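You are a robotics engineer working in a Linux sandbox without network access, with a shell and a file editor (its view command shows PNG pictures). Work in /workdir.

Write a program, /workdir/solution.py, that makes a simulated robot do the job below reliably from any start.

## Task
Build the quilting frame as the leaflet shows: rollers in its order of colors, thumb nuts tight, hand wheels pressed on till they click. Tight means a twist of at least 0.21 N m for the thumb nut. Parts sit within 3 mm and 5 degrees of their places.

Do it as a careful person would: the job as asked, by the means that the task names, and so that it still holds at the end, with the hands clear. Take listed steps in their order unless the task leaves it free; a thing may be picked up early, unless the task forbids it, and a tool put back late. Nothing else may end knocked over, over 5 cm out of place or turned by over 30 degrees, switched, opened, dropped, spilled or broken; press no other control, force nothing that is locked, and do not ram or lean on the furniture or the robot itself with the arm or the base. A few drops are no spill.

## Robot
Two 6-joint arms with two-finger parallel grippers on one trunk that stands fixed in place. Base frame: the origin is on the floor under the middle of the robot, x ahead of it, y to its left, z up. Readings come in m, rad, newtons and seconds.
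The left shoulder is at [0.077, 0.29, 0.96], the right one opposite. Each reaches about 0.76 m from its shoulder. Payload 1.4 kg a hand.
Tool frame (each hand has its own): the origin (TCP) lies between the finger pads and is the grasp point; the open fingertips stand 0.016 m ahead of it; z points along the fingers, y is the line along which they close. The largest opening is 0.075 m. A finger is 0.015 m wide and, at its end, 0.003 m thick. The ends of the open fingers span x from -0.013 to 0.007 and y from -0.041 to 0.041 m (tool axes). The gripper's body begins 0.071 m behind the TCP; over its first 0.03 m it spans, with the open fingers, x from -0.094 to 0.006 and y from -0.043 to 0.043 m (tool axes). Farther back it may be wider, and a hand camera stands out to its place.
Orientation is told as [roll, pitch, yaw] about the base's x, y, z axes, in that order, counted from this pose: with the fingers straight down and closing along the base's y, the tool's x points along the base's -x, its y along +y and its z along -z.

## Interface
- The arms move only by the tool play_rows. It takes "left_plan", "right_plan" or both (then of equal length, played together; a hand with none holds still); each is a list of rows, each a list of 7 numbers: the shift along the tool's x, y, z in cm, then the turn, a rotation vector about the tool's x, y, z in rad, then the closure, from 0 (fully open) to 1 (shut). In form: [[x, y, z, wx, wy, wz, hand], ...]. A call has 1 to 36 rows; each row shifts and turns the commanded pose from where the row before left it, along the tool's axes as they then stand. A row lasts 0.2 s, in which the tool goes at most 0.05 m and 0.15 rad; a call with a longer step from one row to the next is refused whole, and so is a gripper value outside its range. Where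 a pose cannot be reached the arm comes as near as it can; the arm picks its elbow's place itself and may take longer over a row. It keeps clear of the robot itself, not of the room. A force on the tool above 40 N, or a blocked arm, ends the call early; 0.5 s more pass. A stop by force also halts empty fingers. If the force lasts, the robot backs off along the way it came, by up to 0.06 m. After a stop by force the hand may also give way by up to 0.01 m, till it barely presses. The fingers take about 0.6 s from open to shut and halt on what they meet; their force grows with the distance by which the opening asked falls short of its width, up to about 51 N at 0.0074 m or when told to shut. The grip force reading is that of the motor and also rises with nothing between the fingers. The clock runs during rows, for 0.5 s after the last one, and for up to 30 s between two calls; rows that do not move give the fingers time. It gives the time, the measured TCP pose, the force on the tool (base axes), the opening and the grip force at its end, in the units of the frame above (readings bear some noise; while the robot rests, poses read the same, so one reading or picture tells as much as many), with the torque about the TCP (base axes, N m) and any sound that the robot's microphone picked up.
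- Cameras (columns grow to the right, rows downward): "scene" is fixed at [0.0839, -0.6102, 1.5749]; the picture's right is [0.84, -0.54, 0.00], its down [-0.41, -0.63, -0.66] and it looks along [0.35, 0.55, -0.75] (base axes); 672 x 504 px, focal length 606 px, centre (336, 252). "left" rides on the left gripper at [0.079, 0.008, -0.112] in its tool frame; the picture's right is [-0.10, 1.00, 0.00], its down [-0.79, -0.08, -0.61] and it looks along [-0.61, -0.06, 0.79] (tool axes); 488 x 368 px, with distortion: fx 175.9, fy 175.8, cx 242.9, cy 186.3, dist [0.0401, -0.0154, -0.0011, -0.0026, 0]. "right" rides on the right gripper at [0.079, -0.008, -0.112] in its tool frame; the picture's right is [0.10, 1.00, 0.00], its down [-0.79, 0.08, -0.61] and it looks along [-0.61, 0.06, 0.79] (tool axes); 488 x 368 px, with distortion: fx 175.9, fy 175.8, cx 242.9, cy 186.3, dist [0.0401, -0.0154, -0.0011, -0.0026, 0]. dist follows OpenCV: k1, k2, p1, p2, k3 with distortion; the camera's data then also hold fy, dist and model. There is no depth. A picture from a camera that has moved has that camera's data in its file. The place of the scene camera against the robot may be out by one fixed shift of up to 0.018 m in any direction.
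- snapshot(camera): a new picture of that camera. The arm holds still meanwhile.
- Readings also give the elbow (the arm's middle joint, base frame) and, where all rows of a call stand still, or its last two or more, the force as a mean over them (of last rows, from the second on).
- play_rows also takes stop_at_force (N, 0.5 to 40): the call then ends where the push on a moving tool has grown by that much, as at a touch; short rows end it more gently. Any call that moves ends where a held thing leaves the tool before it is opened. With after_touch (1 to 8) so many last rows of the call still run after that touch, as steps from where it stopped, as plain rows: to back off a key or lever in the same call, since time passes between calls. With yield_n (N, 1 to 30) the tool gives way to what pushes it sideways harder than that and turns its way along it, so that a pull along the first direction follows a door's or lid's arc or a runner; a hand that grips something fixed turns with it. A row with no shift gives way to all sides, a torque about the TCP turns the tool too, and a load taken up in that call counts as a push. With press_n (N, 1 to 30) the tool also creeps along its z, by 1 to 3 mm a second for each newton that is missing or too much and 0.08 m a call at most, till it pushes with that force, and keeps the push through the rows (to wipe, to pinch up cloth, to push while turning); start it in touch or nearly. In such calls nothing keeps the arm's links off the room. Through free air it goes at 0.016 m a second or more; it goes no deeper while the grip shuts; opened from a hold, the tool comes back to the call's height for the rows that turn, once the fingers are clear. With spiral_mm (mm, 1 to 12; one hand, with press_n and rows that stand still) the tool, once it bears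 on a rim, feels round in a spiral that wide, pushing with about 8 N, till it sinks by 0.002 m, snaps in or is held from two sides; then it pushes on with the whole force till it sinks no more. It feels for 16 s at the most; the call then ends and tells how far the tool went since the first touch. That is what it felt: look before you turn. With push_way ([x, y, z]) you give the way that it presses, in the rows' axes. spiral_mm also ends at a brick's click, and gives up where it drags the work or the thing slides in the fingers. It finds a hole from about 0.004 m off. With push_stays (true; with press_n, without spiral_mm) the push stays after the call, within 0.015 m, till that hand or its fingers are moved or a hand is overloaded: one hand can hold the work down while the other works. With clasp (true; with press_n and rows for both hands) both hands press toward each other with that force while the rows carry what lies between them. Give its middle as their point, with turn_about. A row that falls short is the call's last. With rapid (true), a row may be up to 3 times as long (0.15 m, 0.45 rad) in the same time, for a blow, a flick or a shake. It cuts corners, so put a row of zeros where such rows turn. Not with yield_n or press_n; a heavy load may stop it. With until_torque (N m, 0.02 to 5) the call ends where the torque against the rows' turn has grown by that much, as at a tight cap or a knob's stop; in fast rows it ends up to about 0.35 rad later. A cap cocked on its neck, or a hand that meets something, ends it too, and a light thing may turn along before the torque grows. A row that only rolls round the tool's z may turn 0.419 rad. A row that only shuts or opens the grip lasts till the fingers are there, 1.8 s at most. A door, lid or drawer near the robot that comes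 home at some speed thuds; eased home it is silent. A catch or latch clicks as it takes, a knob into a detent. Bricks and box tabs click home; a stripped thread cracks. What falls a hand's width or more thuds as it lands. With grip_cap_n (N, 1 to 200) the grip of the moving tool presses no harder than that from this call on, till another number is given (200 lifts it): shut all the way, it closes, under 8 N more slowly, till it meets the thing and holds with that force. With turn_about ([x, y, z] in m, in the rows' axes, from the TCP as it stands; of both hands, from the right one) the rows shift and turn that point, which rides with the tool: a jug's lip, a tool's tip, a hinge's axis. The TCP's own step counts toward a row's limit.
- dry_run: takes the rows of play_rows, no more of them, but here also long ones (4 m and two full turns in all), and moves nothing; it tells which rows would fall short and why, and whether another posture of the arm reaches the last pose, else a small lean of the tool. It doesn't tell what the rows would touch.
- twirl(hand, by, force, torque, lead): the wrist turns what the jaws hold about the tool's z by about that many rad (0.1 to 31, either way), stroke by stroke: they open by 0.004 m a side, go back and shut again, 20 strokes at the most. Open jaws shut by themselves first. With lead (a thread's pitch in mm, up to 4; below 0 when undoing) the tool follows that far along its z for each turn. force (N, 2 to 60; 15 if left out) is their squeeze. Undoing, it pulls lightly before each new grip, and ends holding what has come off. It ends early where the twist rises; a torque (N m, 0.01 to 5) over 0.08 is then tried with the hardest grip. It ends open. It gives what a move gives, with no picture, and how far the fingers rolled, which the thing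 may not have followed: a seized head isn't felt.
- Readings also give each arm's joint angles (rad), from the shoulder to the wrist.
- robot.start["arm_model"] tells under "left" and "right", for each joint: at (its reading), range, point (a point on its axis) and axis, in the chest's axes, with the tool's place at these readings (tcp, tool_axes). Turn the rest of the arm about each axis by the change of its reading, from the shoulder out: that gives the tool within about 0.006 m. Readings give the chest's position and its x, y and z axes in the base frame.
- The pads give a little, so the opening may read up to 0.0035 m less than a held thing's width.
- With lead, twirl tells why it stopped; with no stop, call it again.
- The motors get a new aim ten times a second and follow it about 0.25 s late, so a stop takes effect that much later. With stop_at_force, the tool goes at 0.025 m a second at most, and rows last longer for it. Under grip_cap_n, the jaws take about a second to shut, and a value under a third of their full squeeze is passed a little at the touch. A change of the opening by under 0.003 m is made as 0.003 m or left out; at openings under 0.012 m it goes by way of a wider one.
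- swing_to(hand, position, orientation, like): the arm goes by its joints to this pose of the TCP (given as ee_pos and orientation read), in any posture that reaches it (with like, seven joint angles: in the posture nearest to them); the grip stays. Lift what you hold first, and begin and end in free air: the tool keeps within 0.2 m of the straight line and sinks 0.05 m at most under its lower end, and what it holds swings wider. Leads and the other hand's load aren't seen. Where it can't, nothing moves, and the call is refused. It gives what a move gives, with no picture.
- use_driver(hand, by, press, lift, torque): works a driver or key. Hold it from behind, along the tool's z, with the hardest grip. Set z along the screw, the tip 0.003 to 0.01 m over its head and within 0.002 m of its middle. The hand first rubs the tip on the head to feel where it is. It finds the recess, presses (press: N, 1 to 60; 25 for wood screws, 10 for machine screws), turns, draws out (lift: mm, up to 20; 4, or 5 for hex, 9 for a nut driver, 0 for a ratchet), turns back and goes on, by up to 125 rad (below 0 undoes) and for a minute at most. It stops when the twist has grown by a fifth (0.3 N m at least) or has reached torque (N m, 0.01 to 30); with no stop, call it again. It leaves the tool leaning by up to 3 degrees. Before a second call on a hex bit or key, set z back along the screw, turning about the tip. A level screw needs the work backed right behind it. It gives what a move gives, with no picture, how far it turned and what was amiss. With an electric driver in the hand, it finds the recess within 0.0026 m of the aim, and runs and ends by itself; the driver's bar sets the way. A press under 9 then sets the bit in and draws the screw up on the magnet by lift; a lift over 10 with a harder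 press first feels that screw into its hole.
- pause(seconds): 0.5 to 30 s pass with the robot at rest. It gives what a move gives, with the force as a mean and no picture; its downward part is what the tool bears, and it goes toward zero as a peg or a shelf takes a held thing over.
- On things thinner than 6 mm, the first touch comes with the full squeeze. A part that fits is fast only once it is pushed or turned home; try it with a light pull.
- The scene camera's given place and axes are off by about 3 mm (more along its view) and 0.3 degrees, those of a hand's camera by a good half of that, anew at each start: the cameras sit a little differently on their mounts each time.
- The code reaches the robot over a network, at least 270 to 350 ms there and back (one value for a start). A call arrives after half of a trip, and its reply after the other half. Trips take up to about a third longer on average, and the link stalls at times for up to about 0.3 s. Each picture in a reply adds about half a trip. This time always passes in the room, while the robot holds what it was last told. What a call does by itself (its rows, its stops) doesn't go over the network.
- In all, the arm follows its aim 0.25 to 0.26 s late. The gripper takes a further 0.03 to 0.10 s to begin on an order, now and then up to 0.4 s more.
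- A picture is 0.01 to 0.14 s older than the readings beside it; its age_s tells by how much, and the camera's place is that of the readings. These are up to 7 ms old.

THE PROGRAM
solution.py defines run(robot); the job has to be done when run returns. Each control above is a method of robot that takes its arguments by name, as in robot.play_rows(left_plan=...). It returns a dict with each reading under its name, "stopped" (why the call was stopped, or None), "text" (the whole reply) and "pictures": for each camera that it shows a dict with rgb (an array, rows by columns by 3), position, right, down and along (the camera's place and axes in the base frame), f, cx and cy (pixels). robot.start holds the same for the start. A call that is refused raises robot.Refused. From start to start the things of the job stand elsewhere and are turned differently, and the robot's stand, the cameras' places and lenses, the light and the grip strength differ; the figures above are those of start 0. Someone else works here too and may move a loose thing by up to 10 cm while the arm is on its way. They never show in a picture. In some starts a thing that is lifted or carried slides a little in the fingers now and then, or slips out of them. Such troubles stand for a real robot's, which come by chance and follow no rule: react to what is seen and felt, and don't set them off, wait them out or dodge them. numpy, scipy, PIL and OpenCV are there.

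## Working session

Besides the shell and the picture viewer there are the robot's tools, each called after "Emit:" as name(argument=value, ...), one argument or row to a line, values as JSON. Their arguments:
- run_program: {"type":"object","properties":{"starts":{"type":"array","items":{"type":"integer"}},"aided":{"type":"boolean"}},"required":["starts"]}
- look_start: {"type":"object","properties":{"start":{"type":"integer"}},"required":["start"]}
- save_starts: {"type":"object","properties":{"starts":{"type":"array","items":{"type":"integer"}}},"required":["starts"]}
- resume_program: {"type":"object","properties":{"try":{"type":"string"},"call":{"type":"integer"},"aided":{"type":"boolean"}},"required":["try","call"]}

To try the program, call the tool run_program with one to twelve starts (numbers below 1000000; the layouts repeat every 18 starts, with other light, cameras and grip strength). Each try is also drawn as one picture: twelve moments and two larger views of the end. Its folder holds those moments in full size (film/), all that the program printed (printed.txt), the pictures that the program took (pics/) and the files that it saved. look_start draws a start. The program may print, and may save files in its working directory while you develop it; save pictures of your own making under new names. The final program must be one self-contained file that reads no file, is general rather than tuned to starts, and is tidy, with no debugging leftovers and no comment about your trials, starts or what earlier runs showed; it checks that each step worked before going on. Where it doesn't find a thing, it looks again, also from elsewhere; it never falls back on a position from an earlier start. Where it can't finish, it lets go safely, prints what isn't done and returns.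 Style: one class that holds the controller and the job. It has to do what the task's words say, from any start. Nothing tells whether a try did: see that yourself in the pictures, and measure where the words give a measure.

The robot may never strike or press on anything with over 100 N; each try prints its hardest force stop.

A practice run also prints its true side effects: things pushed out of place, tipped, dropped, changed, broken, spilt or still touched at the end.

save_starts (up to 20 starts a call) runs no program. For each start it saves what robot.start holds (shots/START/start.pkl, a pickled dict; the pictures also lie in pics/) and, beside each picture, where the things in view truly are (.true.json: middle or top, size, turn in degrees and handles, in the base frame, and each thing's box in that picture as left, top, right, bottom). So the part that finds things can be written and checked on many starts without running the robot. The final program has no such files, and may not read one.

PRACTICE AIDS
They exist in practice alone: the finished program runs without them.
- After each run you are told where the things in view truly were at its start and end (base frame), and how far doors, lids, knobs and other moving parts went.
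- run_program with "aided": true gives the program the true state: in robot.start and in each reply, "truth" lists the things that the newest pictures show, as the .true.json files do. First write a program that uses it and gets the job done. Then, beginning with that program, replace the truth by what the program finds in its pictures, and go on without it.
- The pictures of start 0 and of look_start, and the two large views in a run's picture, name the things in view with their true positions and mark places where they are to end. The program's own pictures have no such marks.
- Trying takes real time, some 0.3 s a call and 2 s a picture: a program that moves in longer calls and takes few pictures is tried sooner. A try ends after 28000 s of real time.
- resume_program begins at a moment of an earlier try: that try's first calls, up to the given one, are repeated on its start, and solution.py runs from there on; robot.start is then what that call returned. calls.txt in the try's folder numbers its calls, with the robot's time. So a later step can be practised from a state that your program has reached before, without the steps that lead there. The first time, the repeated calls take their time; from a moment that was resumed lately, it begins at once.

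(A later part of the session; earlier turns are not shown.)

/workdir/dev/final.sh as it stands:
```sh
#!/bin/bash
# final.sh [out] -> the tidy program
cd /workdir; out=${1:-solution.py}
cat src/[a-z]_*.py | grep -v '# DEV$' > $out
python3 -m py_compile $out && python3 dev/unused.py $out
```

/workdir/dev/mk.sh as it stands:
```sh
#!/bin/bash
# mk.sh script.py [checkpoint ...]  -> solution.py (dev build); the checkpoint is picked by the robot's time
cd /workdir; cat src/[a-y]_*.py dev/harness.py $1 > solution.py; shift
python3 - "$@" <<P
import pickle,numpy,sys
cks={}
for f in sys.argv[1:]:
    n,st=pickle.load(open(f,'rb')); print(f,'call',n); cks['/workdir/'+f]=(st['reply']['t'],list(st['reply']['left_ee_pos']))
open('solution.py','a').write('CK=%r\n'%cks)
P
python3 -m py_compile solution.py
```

```bash
cd /workdir; cat dev/dall.sh dev/layouts.txt dev/x0.py; OMP_NUM_THREADS=1 dev/dall.sh 034_start114 034_start119 2>&1 | tail -8 | cut -c1-200; dev/final.sh v/final.py; dev/mk.sh dev/x0.py; python3 -c "import ast;ast.parse(open('solution.py').read())"
```

```text
#!/bin/bash
# dall.sh ck... : dry runs on two cores
export OMP_NUM_THREADS=1 OPENBLAS_NUM_THREADS=1; cd /workdir
printf '%s\n' "$@" | xargs -P2 -I{} sh -c 'python3 dev/dry.py runs/{}/ck_survey.pkl > v/dry_{}.txt 2>&1'
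for r in "$@"; do cut -c1-420 v/dry_$r.txt; done
028_start54 028_start55 028_start56 028_start57 028_start58 028_start59 028_start60 027_start43 028_start62 027_start45 028_start64 x83 028_start66 024_start13 024_start14 027_start51 027_start52 027_start53
def script(b): b.build()
   SL(0.54,-0.02,-5 m0.39) wh:l0.78/35 S(0.40,-0.18) wh:r0.85/15 back+ wh:l0.78/35 S(0.40,-0.18) wh:r0.85/20 back+ wh:l0.88/50 S(0.40,0.18) wh:r0.72/30 back+ [The quilting frame is built.]
runs/034_start119/ck_survey.pkl calls 489 t 1415 cpu 88
   ch:r0.78/0 ch:r0.79/0 
   SL(0.56,-0.01,-3 m0.97) or:r0.98/0 wh:r0.97/14 bl:r0.98/10 
   SL(0.56,-0.01,-3 m0.14) ra:r0.85/0 ra:r0.85/0 wa:r0.57/50 wa:r0.57/40 wa:l0.72/55 [Mishap: the left arm finds no free way.] wa:r0.51/55 wa:r0.35/45 
   SL(0.56,-0.01,-3 m1.99) nu:r1.00/10 r220/5 nu:r1.00/0 r230/0 
   SL(0.56,-0.01,-3 m2.00) nu:r1.00/20 r220/0 nu:r1.00/0 r230/0 Pr26/55 
   SL(0.53,-0.05,18 m0.34) wh:r0.68/35 back+ wh:r0.64/45 back+ wh:r0.62/50 back+ [The quilting frame is built.]
2337 lines; long: [750, 1827]
```

Emit:
run_program(
  starts=[126,127,128,129,130,131,132,133,134,135,136,137],
  aided=true,
)

```text
start 126: the program ran to its end; ended at 2892 s after 1188 calls; force stops 0; side effects: none; picture: runs/035_start126/film.png
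truly, at the start (base frame, m): frame base middle [0.548, -0.017, 0.792], turned -86.0 degrees; side cheek middle [0.537, -0.19, 0.767], turned -87.0 degrees; cap rail middle [0.533, -0.309, 0.747], turned -87.0 degrees; side cheek middle [0.545, -0.259, 0.767], turned -86.0 degrees; cap rail middle [0.507, -0.365, 0.747], turned -95.0 degrees; orange roller middle [0.551, 0.154, 0.76], turned -89.0 degrees; white roller middle [0.551, 0.258, 0.76], turned -89.0 degrees; blue roller middle [0.551, 0.206, 0.76], turned -89.0 degrees; washer middle [0.492, 0.433, 0.756], turned -6.0 degrees; washer middle [0.546, 0.427, 0.756], turned -6.0 degrees; washer middle [0.6, 0.421, 0.756], turned -6.0 degrees; washer middle [0.653, 0.415, 0.756], turned -6.0 degrees; hand wheel middle [0.418, 0.333, 0.749], turned 0.0 degrees; hand wheel middle [0.572, 0.337, 0.749], turned 7.0 degrees; hand wheel middle [0.691, 0.352, 0.749], turned 23.0 degrees; thumb nut middle [0.481, -0.429, 0.748], turned -30.0 degrees
truly, at the end (base frame, m): frame base middle [0.551, -0.016, 0.792], turned -86.0 degrees; side cheek middle [0.546, 0.084, 0.785], turned -86.0 degrees; cap rail middle [0.544, 0.085, 0.82], turned -86.0 degrees; side cheek middle [0.558, -0.116, 0.785], turned -86.0 degrees; cap rail middle [0.559, -0.116, 0.82], turned -86.0 degrees; orange roller middle [0.494, -0.026, 0.806], turned 3.0 degrees; white roller middle [0.552, -0.022, 0.806], turned -176.0 degrees; blue roller middle [0.61, -0.018, 0.806], turned 4.0 degrees; washer middle [0.452, 0.077, 0.828], turned -46.0 degrees; washer middle [0.637, 0.09, 0.828], turned -39.0 degrees; hand wheel middle [0.559, -0.135, 0.806], turned -176.0 degrees; hand wheel middle [0.617, -0.132, 0.806], turned -177.0 degrees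; hand wheel middle [0.501, -0.14, 0.806], turned 168.0 degrees; thumb nut middle [0.637, 0.09, 0.837], turned 9.0 degrees; thumb nut middle [0.465, -0.122, 0.837], turned 26.0 degrees; thumb nut middle [0.651, -0.109, 0.837], turned 13.0 degrees
The rail catches on its way in.
The quilting frame is built.

start 127: the program ran to its end; ended at 2947 s after 1204 calls; force stops 0; side effects: none; picture: runs/035_start127/film.png
truly, at the start (base frame, m): frame base middle [0.542, -0.01, 0.792], turned -93.0 degrees; side cheek middle [0.496, -0.189, 0.767], turned -89.0 degrees; cap rail middle [0.538, -0.312, 0.747], turned -87.0 degrees; side cheek middle [0.56, -0.253, 0.767], turned -86.0 degrees; cap rail middle [0.593, -0.366, 0.747], turned -86.0 degrees; orange roller middle [0.563, 0.167, 0.76], turned -90.0 degrees; white roller middle [0.563, 0.271, 0.76], turned -90.0 degrees; blue roller middle [0.563, 0.219, 0.76], turned -90.0 degrees; washer middle [0.431, 0.463, 0.756], turned -6.0 degrees; washer middle [0.484, 0.457, 0.756], turned -6.0 degrees; washer middle [0.538, 0.451, 0.756], turned -6.0 degrees; washer middle [0.592, 0.445, 0.756], turned -6.0 degrees; hand wheel middle [0.467, 0.345, 0.749], turned -3.0 degrees; hand wheel middle [0.552, 0.38, 0.749], turned 14.0 degrees; hand wheel middle [0.705, 0.339, 0.749], turned 6.0 degrees; thumb nut middle [0.428, -0.396, 0.748], turned -2.0 degrees
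truly, at the end (base frame, m): frame base middle [0.542, -0.012, 0.792], turned -94.0 degrees; side cheek middle [0.549, 0.089, 0.785], turned -94.0 degrees; cap rail middle [0.534, -0.112, 0.82], turned -94.0 degrees; side cheek middle [0.534, -0.111, 0.785], turned -94.0 degrees; cap rail middle [0.548, 0.087, 0.82], turned -94.0 degrees; orange roller middle [0.484, -0.015, 0.806], turned -4.0 degrees; white roller middle [0.541, -0.018, 0.806], turned -4.0 degrees; blue roller middle [0.599, -0.022, 0.806], turned -4.0 degrees; washer middle [0.442, -0.105, 0.828], turned -142.0 degrees; washer middle [0.456, 0.094, 0.828], turned -12.0 degrees; washer middle [0.627, -0.117, 0.828], turned -45.0 degrees; washer middle [0.64, 0.082, 0.828], turned -36.0 degrees; hand wheel middle [0.475, -0.128, 0.806], turned -4.0 degrees; hand wheel middle [0.59, -0.136, 0.806], turned -4.0 degrees; hand wheel middle [0.533, -0.132, 0.806], turned 176.0 degrees; thumb nut middle [0.628, -0.117, 0.837], turned 4.0 degrees
The wheel catches on its way in.
The quilting frame is built.

start 128: the program ran to its end; ended at 3279 s after 1333 calls; force stops 0; side effects: none; picture: runs/035_start128/film.png
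truly, at the start (base frame, m): frame base middle [0.559, -0.009, 0.792], turned -92.0 degrees; side cheek middle [0.54, -0.191, 0.767], turned -85.0 degrees; cap rail middle [0.597, -0.315, 0.747], turned -90.0 degrees; side cheek middle [0.56, -0.246, 0.767], turned -90.0 degrees; cap rail middle [0.543, -0.366, 0.747], turned -88.0 degrees; orange roller middle [0.563, 0.167, 0.76], turned -90.0 degrees; white roller middle [0.563, 0.271, 0.76], turned -90.0 degrees; blue roller middle [0.563, 0.219, 0.76], turned -90.0 degrees; washer middle [0.442, 0.421, 0.756], turned -8.0 degrees; washer middle [0.496, 0.413, 0.756], turned -8.0 degrees; washer middle [0.549, 0.406, 0.756], turned -8.0 degrees; washer middle [0.603, 0.398, 0.756], turned -8.0 degrees; hand wheel middle [0.422, 0.341, 0.749], turned 3.0 degrees; hand wheel middle [0.546, 0.338, 0.749], turned -5.0 degrees; hand wheel middle [0.737, 0.354, 0.749], turned -27.0 degrees; thumb nut middle [0.448, -0.42, 0.748], turned 3.0 degrees
truly, at the end (base frame, m): frame base middle [0.559, -0.008, 0.792], turned -92.0 degrees; side cheek middle [0.555, -0.109, 0.785], turned -92.0 degrees; cap rail middle [0.554, -0.109, 0.82], turned -92.0 degrees; side cheek middle [0.564, 0.091, 0.785], turned -92.0 degrees; cap rail middle [0.562, 0.09, 0.82], turned -92.0 degrees; orange roller middle [0.501, -0.013, 0.806], turned -3.0 degrees; white roller middle [0.559, -0.015, 0.806], turned 177.0 degrees; blue roller middle [0.617, -0.018, 0.806], turned -3.0 degrees; washer middle [0.463, -0.105, 0.828], turned -66.0 degrees; washer middle [0.648, -0.112, 0.828], turned -47.0 degrees; washer middle [0.47, 0.094, 0.828], turned -46.0 degrees; hand wheel middle [0.553, -0.129, 0.806], turned 177.0 degrees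; hand wheel middle [0.612, -0.131, 0.806], turned -2.0 degrees; hand wheel middle [0.495, -0.127, 0.806], turned 177.0 degrees; thumb nut middle [0.648, -0.112, 0.837], turned 22.0 degrees; thumb nut middle [0.463, -0.105, 0.837], turned -5.0 degrees
Mishap: the rail is no longer in its place.
Mishap: an arm did not get through: stopped in row 5 (right hand): the held thing left the tool; the commanded pose is now the measured one.
The washer catches on its way in.
The washer catches on its way in.
The washer catches on its way in.
The nut catches on its way in.
The quilting frame is built.

start 129: the program ran to its end; ended at 3017 s after 1230 calls; force stops 0; side effects: none; picture: runs/035_start129/film.png
truly, at the start (base frame, m): frame base middle [0.549, 0.003, 0.792], turned -91.0 degrees; side cheek middle [0.494, -0.178, 0.767], turned -97.0 degrees; cap rail middle [0.554, -0.317, 0.747], turned -89.0 degrees; side cheek middle [0.513, -0.233, 0.767], turned -94.0 degrees; cap rail middle [0.571, -0.368, 0.747], turned -86.0 degrees; orange roller middle [0.587, 0.177, 0.76], turned -92.0 degrees; white roller middle [0.591, 0.281, 0.76], turned -92.0 degrees; blue roller middle [0.589, 0.229, 0.76], turned -92.0 degrees; washer middle [0.444, 0.427, 0.756], turned 11.0 degrees; washer middle [0.497, 0.437, 0.756], turned 11.0 degrees; washer middle [0.55, 0.448, 0.756], turned 11.0 degrees; washer middle [0.603, 0.459, 0.756], turned 11.0 degrees; hand wheel middle [0.425, 0.254, 0.749], turned 28.0 degrees; hand wheel middle [0.493, 0.347, 0.749], turned 21.0 degrees; hand wheel middle [0.665, 0.365, 0.749], turned 20.0 degrees; thumb nut middle [0.399, -0.421, 0.748], turned 13.0 degrees
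truly, at the end (base frame, m): frame base middle [0.552, 0.004, 0.792], turned -91.0 degrees; side cheek middle [0.554, 0.104, 0.785], turned -91.0 degrees; cap rail middle [0.554, 0.104, 0.82], turned -91.0 degrees; side cheek middle [0.549, -0.095, 0.785], turned -92.0 degrees; cap rail middle [0.549, -0.096, 0.82], turned -92.0 degrees; orange roller middle [0.494, 0.0, 0.806], turned -1.0 degrees; white roller middle [0.551, -0.002, 0.806], turned 179.0 degrees; blue roller middle [0.61, -0.004, 0.806], turned -1.0 degrees; washer middle [0.642, -0.098, 0.828], turned -51.0 degrees; washer middle [0.462, 0.106, 0.828], turned -24.0 degrees; washer middle [0.648, 0.102, 0.828], turned -32.0 degrees; hand wheel middle [0.607, -0.117, 0.806], turned -1.0 degrees; hand wheel middle [0.548, -0.116, 0.806], turned 179.0 degrees; hand wheel middle [0.491, -0.114, 0.806], turned 179.0 degrees; thumb nut middle [0.457, -0.093, 0.837], turned 58.0 degrees; thumb nut middle [0.643, -0.098, 0.837], turned 27.0 degrees
The cheek catches on its way in.
Mishap: the nut is no longer in its place.
The wheel catches on its way in.
The quilting frame is built.

start 130: the program ran to its end; ended at 1571 s after 692 calls; force stops 8, the hardest at 57 N; side effects: qf cheek0 is still touched; qf roller white is still touched; qf nut1 is still touched; qf roller blue is still touched; picture: runs/035_start130/film.png
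truly, at the start (base frame, m): frame base middle [0.537, -0.014, 0.792], turned -97.0 degrees; side cheek middle [0.56, -0.19, 0.767], turned -90.0 degrees; cap rail middle [0.514, -0.3, 0.747], turned -99.0 degrees; side cheek middle [0.519, -0.236, 0.767], turned -90.0 degrees; cap rail middle [0.547, -0.361, 0.747], turned -86.0 degrees; orange roller middle [0.563, 0.167, 0.76], turned -90.0 degrees; white roller middle [0.563, 0.271, 0.76], turned -90.0 degrees; blue roller middle [0.563, 0.219, 0.76], turned -90.0 degrees; washer middle [0.485, 0.463, 0.756], turned -15.0 degrees; washer middle [0.537, 0.448, 0.756], turned -15.0 degrees; washer middle [0.589, 0.434, 0.756], turned -15.0 degrees; washer middle [0.641, 0.42, 0.756], turned -15.0 degrees; hand wheel middle [0.418, 0.356, 0.749], turned 4.0 degrees; hand wheel middle [0.524, 0.345, 0.749], turned 2.0 degrees; hand wheel middle [0.654, 0.346, 0.749], turned -7.0 degrees; thumb nut middle [0.441, -0.421, 0.748], turned 8.0 degrees
truly, at the end (base frame, m): frame base middle [0.498, 0.043, 0.793], turned -93.0 degrees; side cheek middle [0.501, 0.143, 0.787], turned -92.0 degrees; cap rail middle [0.501, 0.142, 0.822], turned -93.0 degrees; side cheek middle [0.494, -0.057, 0.786], turned -93.0 degrees; cap rail middle [0.493, -0.058, 0.82], turned -93.0 degrees; orange roller middle [0.44, 0.038, 0.807], turned -2.0 degrees; white roller middle [0.498, 0.037, 0.807], turned 178.0 degrees; blue roller middle [0.555, 0.032, 0.807], turned -2.0 degrees; washer middle [0.4, -0.052, 0.828], turned -45.0 degrees; washer middle [0.409, 0.148, 0.83], turned -61.0 degrees; washer middle [0.586, -0.062, 0.828], turned -83.0 degrees; washer middle [0.595, 0.138, 0.83], turned -42.0 degrees; hand wheel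 middle [0.418, 0.356, 0.749], turned 4.0 degrees; hand wheel middle [0.524, 0.345, 0.749], turned 2.0 degrees; hand wheel middle [0.654, 0.346, 0.749], turned -7.0 degrees; thumb nut middle [0.441, -0.421, 0.748], turned 8.0 degrees
The washer catches on its way in.
The washer catches on its way in.
The washer catches on its way in.
Mishap: the left hand did not get through: stopped in row 3 (left hand): the force on the tool passed its limit at 41 N (the readings are from after the stop); the commanded pose is now the measured one.
Mishap: an arm did not get through: stopped in row 3 (left hand): the force on the tool passed its limit at 47 N (the readings are from after the stop); the commanded pose is now the measured one.
Mishap: an arm did not get through: stopped in row 3 (left hand): the force on the tool passed its limit at 40 N (the readings are from after the stop); the commanded pose is now the measured one.
Mishap: an arm did not get through: stopped in row 3 (left hand): the force on the tool passed its limit at 40 N (the readings are from after the stop); the commanded pose is now the measured one.
Mishap: an arm did not get through: stopped in row 3 (left hand): the force on the tool passed its limit at 42 N (the readings are from after the stop); the commanded pose is now the measured one.
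Mishap: an arm did not get through: stopped in row 3 (left hand): the force on the tool passed its limit at 57 N (the readings are from after the stop); the commanded pose is now the measured one.
Mishap: an arm did not get through: stopped in row 2 (left hand): the force on the tool passed its limit at 44 N (the readings are from after the stop); the commanded pose is now the measured one.
Giving up: an arm did not get through: stopped in row 2 (left hand): the force on the tool passed its limit at 44 N (the readings are from after the stop); the commanded pose is now the measured one.
Giving up: an arm did not get through: stopped in row 4 (left hand): the force on the tool passed its limit at 40 N (the readings are from after the stop); the commanded pose is now the measured one.
Not done: nut, nut, nut, nut, wheel, wheel, wheel.

start 131: the program ran to its end; ended at 2919 s after 1207 calls; force stops 0; side effects: none; picture: runs/035_start131/film.png
truly, at the start (base frame, m): frame base middle [0.555, -0.01, 0.792], turned -89.0 degrees; side cheek middle [0.505, -0.174, 0.767], turned -91.0 degrees; cap rail middle [0.485, -0.292, 0.747], turned -82.0 degrees; side cheek middle [0.557, -0.227, 0.767], turned -97.0 degrees; cap rail middle [0.589, -0.362, 0.747], turned -97.0 degrees; orange roller middle [0.523, 0.174, 0.76], turned -87.0 degrees; white roller middle [0.518, 0.278, 0.76], turned -87.0 degrees; blue roller middle [0.52, 0.226, 0.76], turned -87.0 degrees; washer middle [0.513, 0.403, 0.756], turned 7.0 degrees; washer middle [0.567, 0.409, 0.756], turned 7.0 degrees; washer middle [0.621, 0.416, 0.756], turned 7.0 degrees; washer middle [0.674, 0.422, 0.756], turned 7.0 degrees; hand wheel middle [0.451, 0.374, 0.749],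 turned 12.0 degrees; hand wheel middle [0.532, 0.343, 0.749], turned -10.0 degrees; hand wheel middle [0.706, 0.32, 0.749], turned 15.0 degrees; thumb nut middle [0.409, -0.393, 0.748], turned -7.0 degrees
truly, at the end (base frame, m): frame base middle [0.557, -0.009, 0.792], turned -90.0 degrees; side cheek middle [0.557, -0.109, 0.785], turned -90.0 degrees; cap rail middle [0.556, -0.109, 0.82], turned -90.0 degrees; side cheek middle [0.558, 0.091, 0.785], turned -90.0 degrees; cap rail middle [0.557, 0.091, 0.82], turned -90.0 degrees; orange roller middle [0.5, -0.015, 0.806], turned 0.0 degrees; white roller middle [0.558, -0.015, 0.806], turned 180.0 degrees; blue roller middle [0.616, -0.015, 0.806], turned 0.0 degrees; washer middle [0.464, -0.108, 0.828], turned -14.0 degrees; washer middle [0.465, 0.091, 0.828], turned -23.0 degrees; hand wheel middle [0.558, -0.129, 0.806], turned 180.0 degrees; hand wheel middle [0.615, -0.129, 0.806], turned 180.0 degrees; hand wheel middle [0.5, -0.129, 0.806], turned 180.0 degrees; thumb nut middle [0.464, -0.109, 0.837], turned 33.0 degrees; thumb nut middle [0.65, -0.109, 0.837], turned -4.0 degrees; thumb nut middle [0.464, 0.091, 0.837], turned 13.0 degrees
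The nut catches on its way in.
The quilting frame is built.

start 132: the program ran to its end; ended at 12030 s after 3390 calls; force stops 0; side effects: none; picture: runs/035_start132/film.png
truly, at the start (base frame, m): frame base middle [0.539, -0.027, 0.792], turned -95.0 degrees; side cheek middle [0.51, -0.189, 0.767], turned -89.0 degrees; cap rail middle [0.573, -0.314, 0.747], turned -90.0 degrees; side cheek middle [0.509, -0.252, 0.767], turned -82.0 degrees; cap rail middle [0.576, -0.355, 0.747], turned -91.0 degrees; orange roller middle [0.573, 0.173, 0.76], turned -92.0 degrees; white roller middle [0.577, 0.277, 0.76], turned -92.0 degrees; blue roller middle [0.575, 0.225, 0.76], turned -92.0 degrees; washer middle [0.446, 0.404, 0.756], turned 12.0 degrees; washer middle [0.498, 0.416, 0.756], turned 12.0 degrees; washer middle [0.551, 0.428, 0.756], turned 12.0 degrees; washer middle [0.604, 0.439, 0.756], turned 12.0 degrees; hand wheel middle [0.465, 0.34, 0.749], turned -3.0 degrees; hand wheel middle [0.545, 0.336, 0.749], turned -3.0 degrees; hand wheel middle [0.759, 0.214, 0.749], turned 10.0 degrees; thumb nut middle [0.42, -0.359, 0.748], turned 23.0 degrees
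truly, at the end (base frame, m): frame base middle [0.539, -0.027, 0.792], turned -95.0 degrees; side cheek middle [0.546, 0.071, 0.785], turned -95.0 degrees; cap rail middle [0.573, -0.314, 0.747], turned -90.0 degrees; side cheek middle [0.532, -0.127, 0.785], turned -95.0 degrees; cap rail middle [0.576, -0.355, 0.747], turned -91.0 degrees; orange roller middle [0.573, 0.173, 0.76], turned -92.0 degrees; white roller middle [0.577, 0.277, 0.76], turned -92.0 degrees; blue roller middle [0.575, 0.225, 0.76], turned -92.0 degrees; washer middle [0.446, 0.404, 0.756], turned 12.0 degrees; washer middle [0.498, 0.416, 0.756], turned 12.0 degrees; washer middle [0.551, 0.428, 0.756], turned 12.0 degrees; washer middle [0.604, 0.439, 0.756], turned 12.0 degrees; hand wheel middle [0.465, 0.34, 0.749], turned -3.0 degrees; hand wheel middle [0.545, 0.336, 0.749], turned -3.0 degrees; hand wheel middle [0.759, 0.214, 0.749], turned 10.0 degrees; thumb nut middle [0.42, -0.359, 0.748], turned 23.0 degrees
The cheek catches on its way in.
Mishap: no orange is to be found.
Mishap: no orange is to be found.
Mishap: no orange is to be found.
Mishap: no orange is to be found.
Mishap: no orange is to be found.
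Mishap: no orange is to be found.
Mishap: no orange is to be found.
Giving up: no orange is to be found.
Not done: orange, white, blue, rail, rail, washer, washer, washer, washer, nut, nut, nut, nut, wheel, wheel, wheel.

start 133: the program ran to its end; ended at 2901 s after 1184 calls; force stops 0; side effects: none; picture: runs/035_start133/film.png
truly, at the start (base frame, m): frame base middle [0.556, -0.021, 0.792], turned -89.0 degrees; side cheek middle [0.504, -0.186, 0.767], turned -94.0 degrees; cap rail middle [0.561, -0.311, 0.747], turned -91.0 degrees; side cheek middle [0.497, -0.243, 0.767], turned -83.0 degrees; cap rail middle [0.518, -0.351, 0.747], turned -90.0 degrees; orange roller middle [0.55, 0.153, 0.76], turned -94.0 degrees; white roller middle [0.557, 0.256, 0.76], turned -94.0 degrees; blue roller middle [0.553, 0.205, 0.76], turned -94.0 degrees; washer middle [0.525, 0.401, 0.756], turned 4.0 degrees; washer middle [0.579, 0.405, 0.756], turned 4.0 degrees; washer middle [0.633, 0.409, 0.756], turned 4.0 degrees; washer middle [0.687, 0.413, 0.756], turned 4.0 degrees; hand wheel middle [0.398, 0.314, 0.749], turned -6.0 degrees; hand wheel middle [0.494, 0.326, 0.749], turned -2.0 degrees; hand wheel middle [0.628, 0.323, 0.749], turned 10.0 degrees; thumb nut middle [0.448, -0.427, 0.748], turned 5.0 degrees
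truly, at the end (base frame, m): frame base middle [0.56, -0.021, 0.792], turned -89.0 degrees; side cheek middle [0.561, -0.121, 0.785], turned -89.0 degrees; cap rail middle [0.557, 0.078, 0.82], turned -89.0 degrees; side cheek middle [0.558, 0.079, 0.785], turned -89.0 degrees; cap rail middle [0.56, -0.122, 0.82], turned -89.0 degrees; orange roller middle [0.502, -0.029, 0.806], turned 1.0 degrees; white roller middle [0.56, -0.028, 0.806], turned -179.0 degrees; blue roller middle [0.618, -0.027, 0.806], turned 1.0 degrees; washer middle [0.651, 0.08, 0.828], turned -12.0 degrees; washer middle [0.654, -0.12, 0.828], turned -36.0 degrees; washer middle [0.465, 0.077, 0.828], turned -26.0 degrees; hand wheel middle [0.504, -0.143, 0.806], turned 1.0 degrees; hand wheel middle [0.562, -0.142, 0.806], turned 1.0 degrees; hand wheel middle [0.62, -0.141, 0.806], turned 1.0 degrees; thumb nut middle [0.468, -0.123, 0.837], turned 46.0 degrees; thumb nut middle [0.654, -0.12, 0.837], turned -5.0 degrees
The nut catches on its way in.
The nut catches on its way in.
The nut catches on its way in.
The quilting frame is built.

start 134: the program ran to its end; ended at 2909 s after 1211 calls; force stops 0; side effects: none; picture: runs/035_start134/film.png
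truly, at the start (base frame, m): frame base middle [0.543, -0.009, 0.792], turned -93.0 degrees; side cheek middle [0.525, -0.183, 0.767], turned -94.0 degrees; cap rail middle [0.484, -0.308, 0.747], turned -90.0 degrees; side cheek middle [0.541, -0.242, 0.767], turned -96.0 degrees; cap rail middle [0.56, -0.348, 0.747], turned -89.0 degrees; orange roller middle [0.537, 0.171, 0.76], turned -95.0 degrees; white roller middle [0.547, 0.275, 0.76], turned -95.0 degrees; blue roller middle [0.542, 0.223, 0.76], turned -95.0 degrees; washer middle [0.426, 0.413, 0.756], turned 19.0 degrees; washer middle [0.477, 0.431, 0.756], turned 19.0 degrees; washer middle [0.529, 0.448, 0.756], turned 19.0 degrees; washer middle [0.58, 0.465, 0.756], turned 19.0 degrees; hand wheel middle [0.498, 0.348, 0.749], turned 6.0 degrees; hand wheel middle [0.555, 0.341, 0.749], turned 0.0 degrees; hand wheel middle [0.701, 0.353, 0.749], turned -19.0 degrees; thumb nut middle [0.473, -0.394, 0.748], turned -12.0 degrees
truly, at the end (base frame, m): frame base middle [0.547, -0.008, 0.792], turned -94.0 degrees; side cheek middle [0.542, -0.107, 0.785], turned -94.0 degrees; cap rail middle [0.554, 0.091, 0.82], turned -94.0 degrees; side cheek middle [0.555, 0.092, 0.785], turned -94.0 degrees; cap rail middle [0.54, -0.108, 0.82], turned -94.0 degrees; orange roller middle [0.49, -0.011, 0.806], turned -4.0 degrees; white roller middle [0.548, -0.015, 0.806], turned -4.0 degrees; blue roller middle [0.606, -0.019, 0.806], turned -4.0 degrees; washer middle [0.448, -0.101, 0.828], turned -26.0 degrees; washer middle [0.633, -0.113, 0.828], turned -37.0 degrees; washer middle [0.462, 0.097, 0.828], turned -26.0 degrees; hand wheel middle [0.541, -0.129, 0.806], turned 175.0 degrees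; hand wheel middle [0.598, -0.132, 0.806], turned 174.0 degrees; hand wheel middle [0.482, -0.125, 0.806], turned 176.0 degrees; thumb nut middle [0.448, -0.102, 0.837], turned 23.0 degrees; thumb nut middle [0.461, 0.097, 0.837], turned 18.0 degrees
The nut catches on its way in.
The wheel catches on its way in.
The quilting frame is built.

start 135: the program ran to its end; ended at 195 s after 44 calls; force stops 0; side effects: none; picture: runs/035_start135/film.png
truly, at the start (base frame, m): frame base middle [0.543, -0.015, 0.792], turned -91.0 degrees; side cheek middle [0.553, -0.203, 0.767], turned -93.0 degrees; cap rail middle [0.553, -0.307, 0.747], turned -89.0 degrees; side cheek middle [0.485, -0.251, 0.767], turned -91.0 degrees; cap rail middle [0.659, -0.36, 0.747], turned -83.0 degrees; orange roller middle [0.593, 0.179, 0.76], turned -90.0 degrees; white roller middle [0.593, 0.283, 0.76], turned -90.0 degrees; blue roller middle [0.593, 0.231, 0.76], turned -90.0 degrees; washer middle [0.436, 0.425, 0.756], turned -1.0 degrees; washer middle [0.49, 0.425, 0.756], turned -1.0 degrees; washer middle [0.544, 0.424, 0.756], turned -1.0 degrees; washer middle [0.598, 0.423, 0.756], turned -1.0 degrees; hand wheel middle [0.441, 0.323, 0.749], turned 8.0 degrees; hand wheel middle [0.545, 0.348, 0.749], turned 8.0 degrees; hand wheel middle [0.635, 0.339, 0.749], turned 3.0 degrees; thumb nut middle [0.413, -0.402, 0.748], turned -12.0 degrees
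truly, at the end (base frame, m): frame base middle [0.543, -0.015, 0.792], turned -91.0 degrees; side cheek middle [0.553, -0.203, 0.767], turned -93.0 degrees; cap rail middle [0.553, -0.307, 0.747], turned -89.0 degrees; side cheek middle [0.563, 0.046, 0.768], turned -99.0 degrees; cap rail middle [0.659, -0.36, 0.747], turned -83.0 degrees; orange roller middle [0.593, 0.179, 0.76], turned -90.0 degrees; white roller middle [0.593, 0.283, 0.76], turned -90.0 degrees; blue roller middle [0.593, 0.231, 0.76], turned -90.0 degrees; washer middle [0.49, 0.425, 0.756], turned -1.0 degrees; washer middle [0.544, 0.424, 0.756], turned -1.0 degrees; washer middle [0.598, 0.423, 0.756], turned -1.0 degrees; hand wheel middle [0.441, 0.323, 0.749], turned 8.0 degrees; hand wheel middle [0.545, 0.348, 0.749], turned 8.0 degrees; hand wheel middle [0.635, 0.339, 0.749], turned 3.0 degrees; thumb nut middle [0.413, -0.402, 0.748], turned -12.0 degrees; thumb nut middle [0.407, -0.313, 0.748], turned -30.0 degrees
Mishap: an arm did not get through: stopped in row 31 (right hand): the held thing left the tool; the commanded pose is now the measured one.
Mishap: the cheek lies where no hand can take it.
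Mishap: the cheek lies where no hand can take it.
Mishap: the cheek lies where no hand can take it.
Mishap: the cheek lies where no hand can take it.
Mishap: the cheek lies where no hand can take it.
Mishap: the cheek lies where no hand can take it.
Giving up: the cheek lies where no hand can take it.
Not done: cheek, cheek, orange, white, blue, rail, rail, washer, washer, washer, washer, nut, nut, nut, nut, wheel, wheel, wheel.

start 136: the program ran to its end; ended at 3014 s after 1285 calls; force stops 0; side effects: none; picture: runs/035_start136/film.png
truly, at the start (base frame, m): frame base middle [0.54, -0.018, 0.792], turned -93.0 degrees; side cheek middle [0.529, -0.201, 0.767], turned -94.0 degrees; cap rail middle [0.529, -0.321, 0.747], turned -89.0 degrees; side cheek middle [0.555, -0.257, 0.767], turned -85.0 degrees; cap rail middle [0.579, -0.37, 0.747], turned -91.0 degrees; orange roller middle [0.549, 0.166, 0.76], turned -86.0 degrees; white roller middle [0.541, 0.27, 0.76], turned -86.0 degrees; blue roller middle [0.545, 0.218, 0.76], turned -86.0 degrees; washer middle [0.526, 0.415, 0.756], turned 0.0 degrees; washer middle [0.58, 0.415, 0.756], turned 0.0 degrees; washer middle [0.634, 0.415, 0.756], turned 0.0 degrees; washer middle [0.688, 0.416, 0.756], turned 0.0 degrees; hand wheel middle [0.431, 0.375, 0.749], turned -16.0 degrees; hand wheel middle [0.519, 0.349, 0.749], turned 23.0 degrees; hand wheel middle [0.722, 0.333, 0.749], turned 35.0 degrees; thumb nut middle [0.429, -0.419, 0.748], turned 18.0 degrees
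truly, at the end (base frame, m): frame base middle [0.544, -0.016, 0.792], turned -93.0 degrees; side cheek middle [0.551, 0.085, 0.785], turned -93.0 degrees; cap rail middle [0.549, 0.083, 0.82], turned -93.0 degrees; side cheek middle [0.539, -0.116, 0.785], turned -93.0 degrees; cap rail middle [0.538, -0.116, 0.82], turned -93.0 degrees; orange roller middle [0.487, -0.02, 0.806], turned -3.0 degrees; white roller middle [0.545, -0.023, 0.806], turned 176.0 degrees; blue roller middle [0.602, -0.026, 0.806], turned -3.0 degrees; washer middle [0.643, 0.078, 0.828], turned -36.0 degrees; washer middle [0.631, -0.121, 0.828], turned -23.0 degrees; washer middle [0.446, -0.11, 0.828], turned -41.0 degrees; washer middle [0.458, 0.089, 0.828], turned -31.0 degrees; hand wheel middle [0.48, -0.133, 0.806], turned 177.0 degrees; hand wheel middle [0.595, -0.14, 0.806], turned -3.0 degrees; hand wheel middle [0.538, -0.137, 0.806], turned -3.0 degrees; thumb nut middle [0.457, 0.089, 0.837], turned 68.0 degrees
The blue catches on its way in.
The blue catches on its way in.
The washer catches on its way in.
The washer catches on its way in.
Mishap: the nut is no longer in its place.
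The nut catches on its way in.
The wheel catches on its way in.
The wheel catches on its way in.
The quilting frame is built.

start 137: the program ran to its end; ended at 1608 s after 654 calls; force stops 0; side effects: none; picture: runs/035_start137/film.png
truly, at the start (base frame, m): frame base middle [0.379, -0.393, 0.792], turned -138.0 degrees; side cheek middle [0.269, -0.525, 0.767], turned -136.0 degrees; cap rail middle [0.157, -0.585, 0.747], turned -132.0 degrees; side cheek middle [0.197, -0.536, 0.767], turned -143.0 degrees; cap rail middle [0.088, -0.604, 0.747], turned -135.0 degrees; orange roller middle [0.504, -0.259, 0.76], turned -137.0 degrees; white roller middle [0.58, -0.187, 0.76], turned -137.0 degrees; blue roller middle [0.542, -0.223, 0.76], turned -137.0 degrees; washer middle [0.606, 0.021, 0.756], turned -42.0 degrees; washer middle [0.646, -0.015, 0.756], turned -42.0 degrees; washer middle [0.686, -0.052, 0.756], turned -42.0 degrees; washer middle [0.726, -0.088, 0.756], turned -42.0 degrees; hand wheel middle [0.572, -0.079, 0.749], turned -73.0 degrees; hand wheel middle [0.751, -0.231, 0.749], turned -11.0 degrees; hand wheel middle [0.706, -0.29, 0.749], turned -73.0 degrees; thumb nut middle [0.024, -0.612, 0.748], turned -22.0 degrees
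truly, at the end (base frame, m): frame base middle [0.379, -0.393, 0.792], turned -138.0 degrees; side cheek middle [0.304, -0.46, 0.785], turned -138.0 degrees; cap rail middle [0.304, -0.461, 0.82], turned -138.0 degrees; side cheek middle [0.454, -0.325, 0.785], turned -138.0 degrees; cap rail middle [0.453, -0.325, 0.82], turned -138.0 degrees; orange roller middle [0.335, -0.354, 0.806], turned -48.0 degrees; white roller middle [0.375, -0.396, 0.806], turned -48.0 degrees; blue roller middle [0.413, -0.44, 0.806], turned -48.0 degrees; washer middle [0.367, -0.529, 0.828], turned -95.0 degrees; washer middle [0.391, -0.257, 0.828], turned -95.0 degrees; washer middle [0.515, -0.395, 0.828], turned -66.0 degrees; washer middle [0.661, -0.365, 0.741], turned -88.0 degrees; hand wheel middle [0.572, -0.079, 0.749], turned -73.0 degrees; hand wheel middle [0.751, -0.231, 0.749], turned -11.0 degrees; hand wheel middle [0.706, -0.29, 0.749], turned -73.0 degrees; thumb nut middle [0.024, -0.612, 0.748], turned -22.0 degrees
Mishap: an arm did not get through: stopped in row 17 (right hand): the held thing left the tool; the commanded pose is now the measured one.
Mishap: the fingers shut to 0.0000 m on the washer.
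The washer catches on its way in.
Mishap: the left arm finds no free way.
Mishap: the washer is no longer in its place.
Mishap: the fingers shut to 0.0000 m on the washer.
Mishap: the fingers shut to 0.0000 m on the washer.
Mishap: the fingers shut to 0.0000 m on the washer.
Mishap: no washer is to be found.
Mishap: the washer lies where no hand can take it.
Mishap: the washer lies where no hand can take it.
Mishap: the washer lies where no hand can take it.
Mishap: the washer lies where no hand can take it.
Giving up: the washer lies where no hand can take it.
Not done: washer, nut, nut, nut, nut, wheel, wheel, wheel.
```

```bash
cd /workdir; ls runs | tail -15; wc -l src/*.py
```

```text
034_start124
034_start125
035_start126
035_start127
035_start128
035_start129
035_start130
035_start131
035_start132
035_start133
035_start134
035_start135
035_start136
035_start137
x83
   144 src/a_geo.py
   176 src/b_shapes.py
   234 src/c_vision.py
   206 src/d_reach.py
   239 src/e_belief.py
   211 src/f_motion.py
   185 src/g_finding.py
   297 src/h_handling.py
   183 src/i_job.py
   472 src/j_fit.py
     4 src/z_run.py
  2351 total
```

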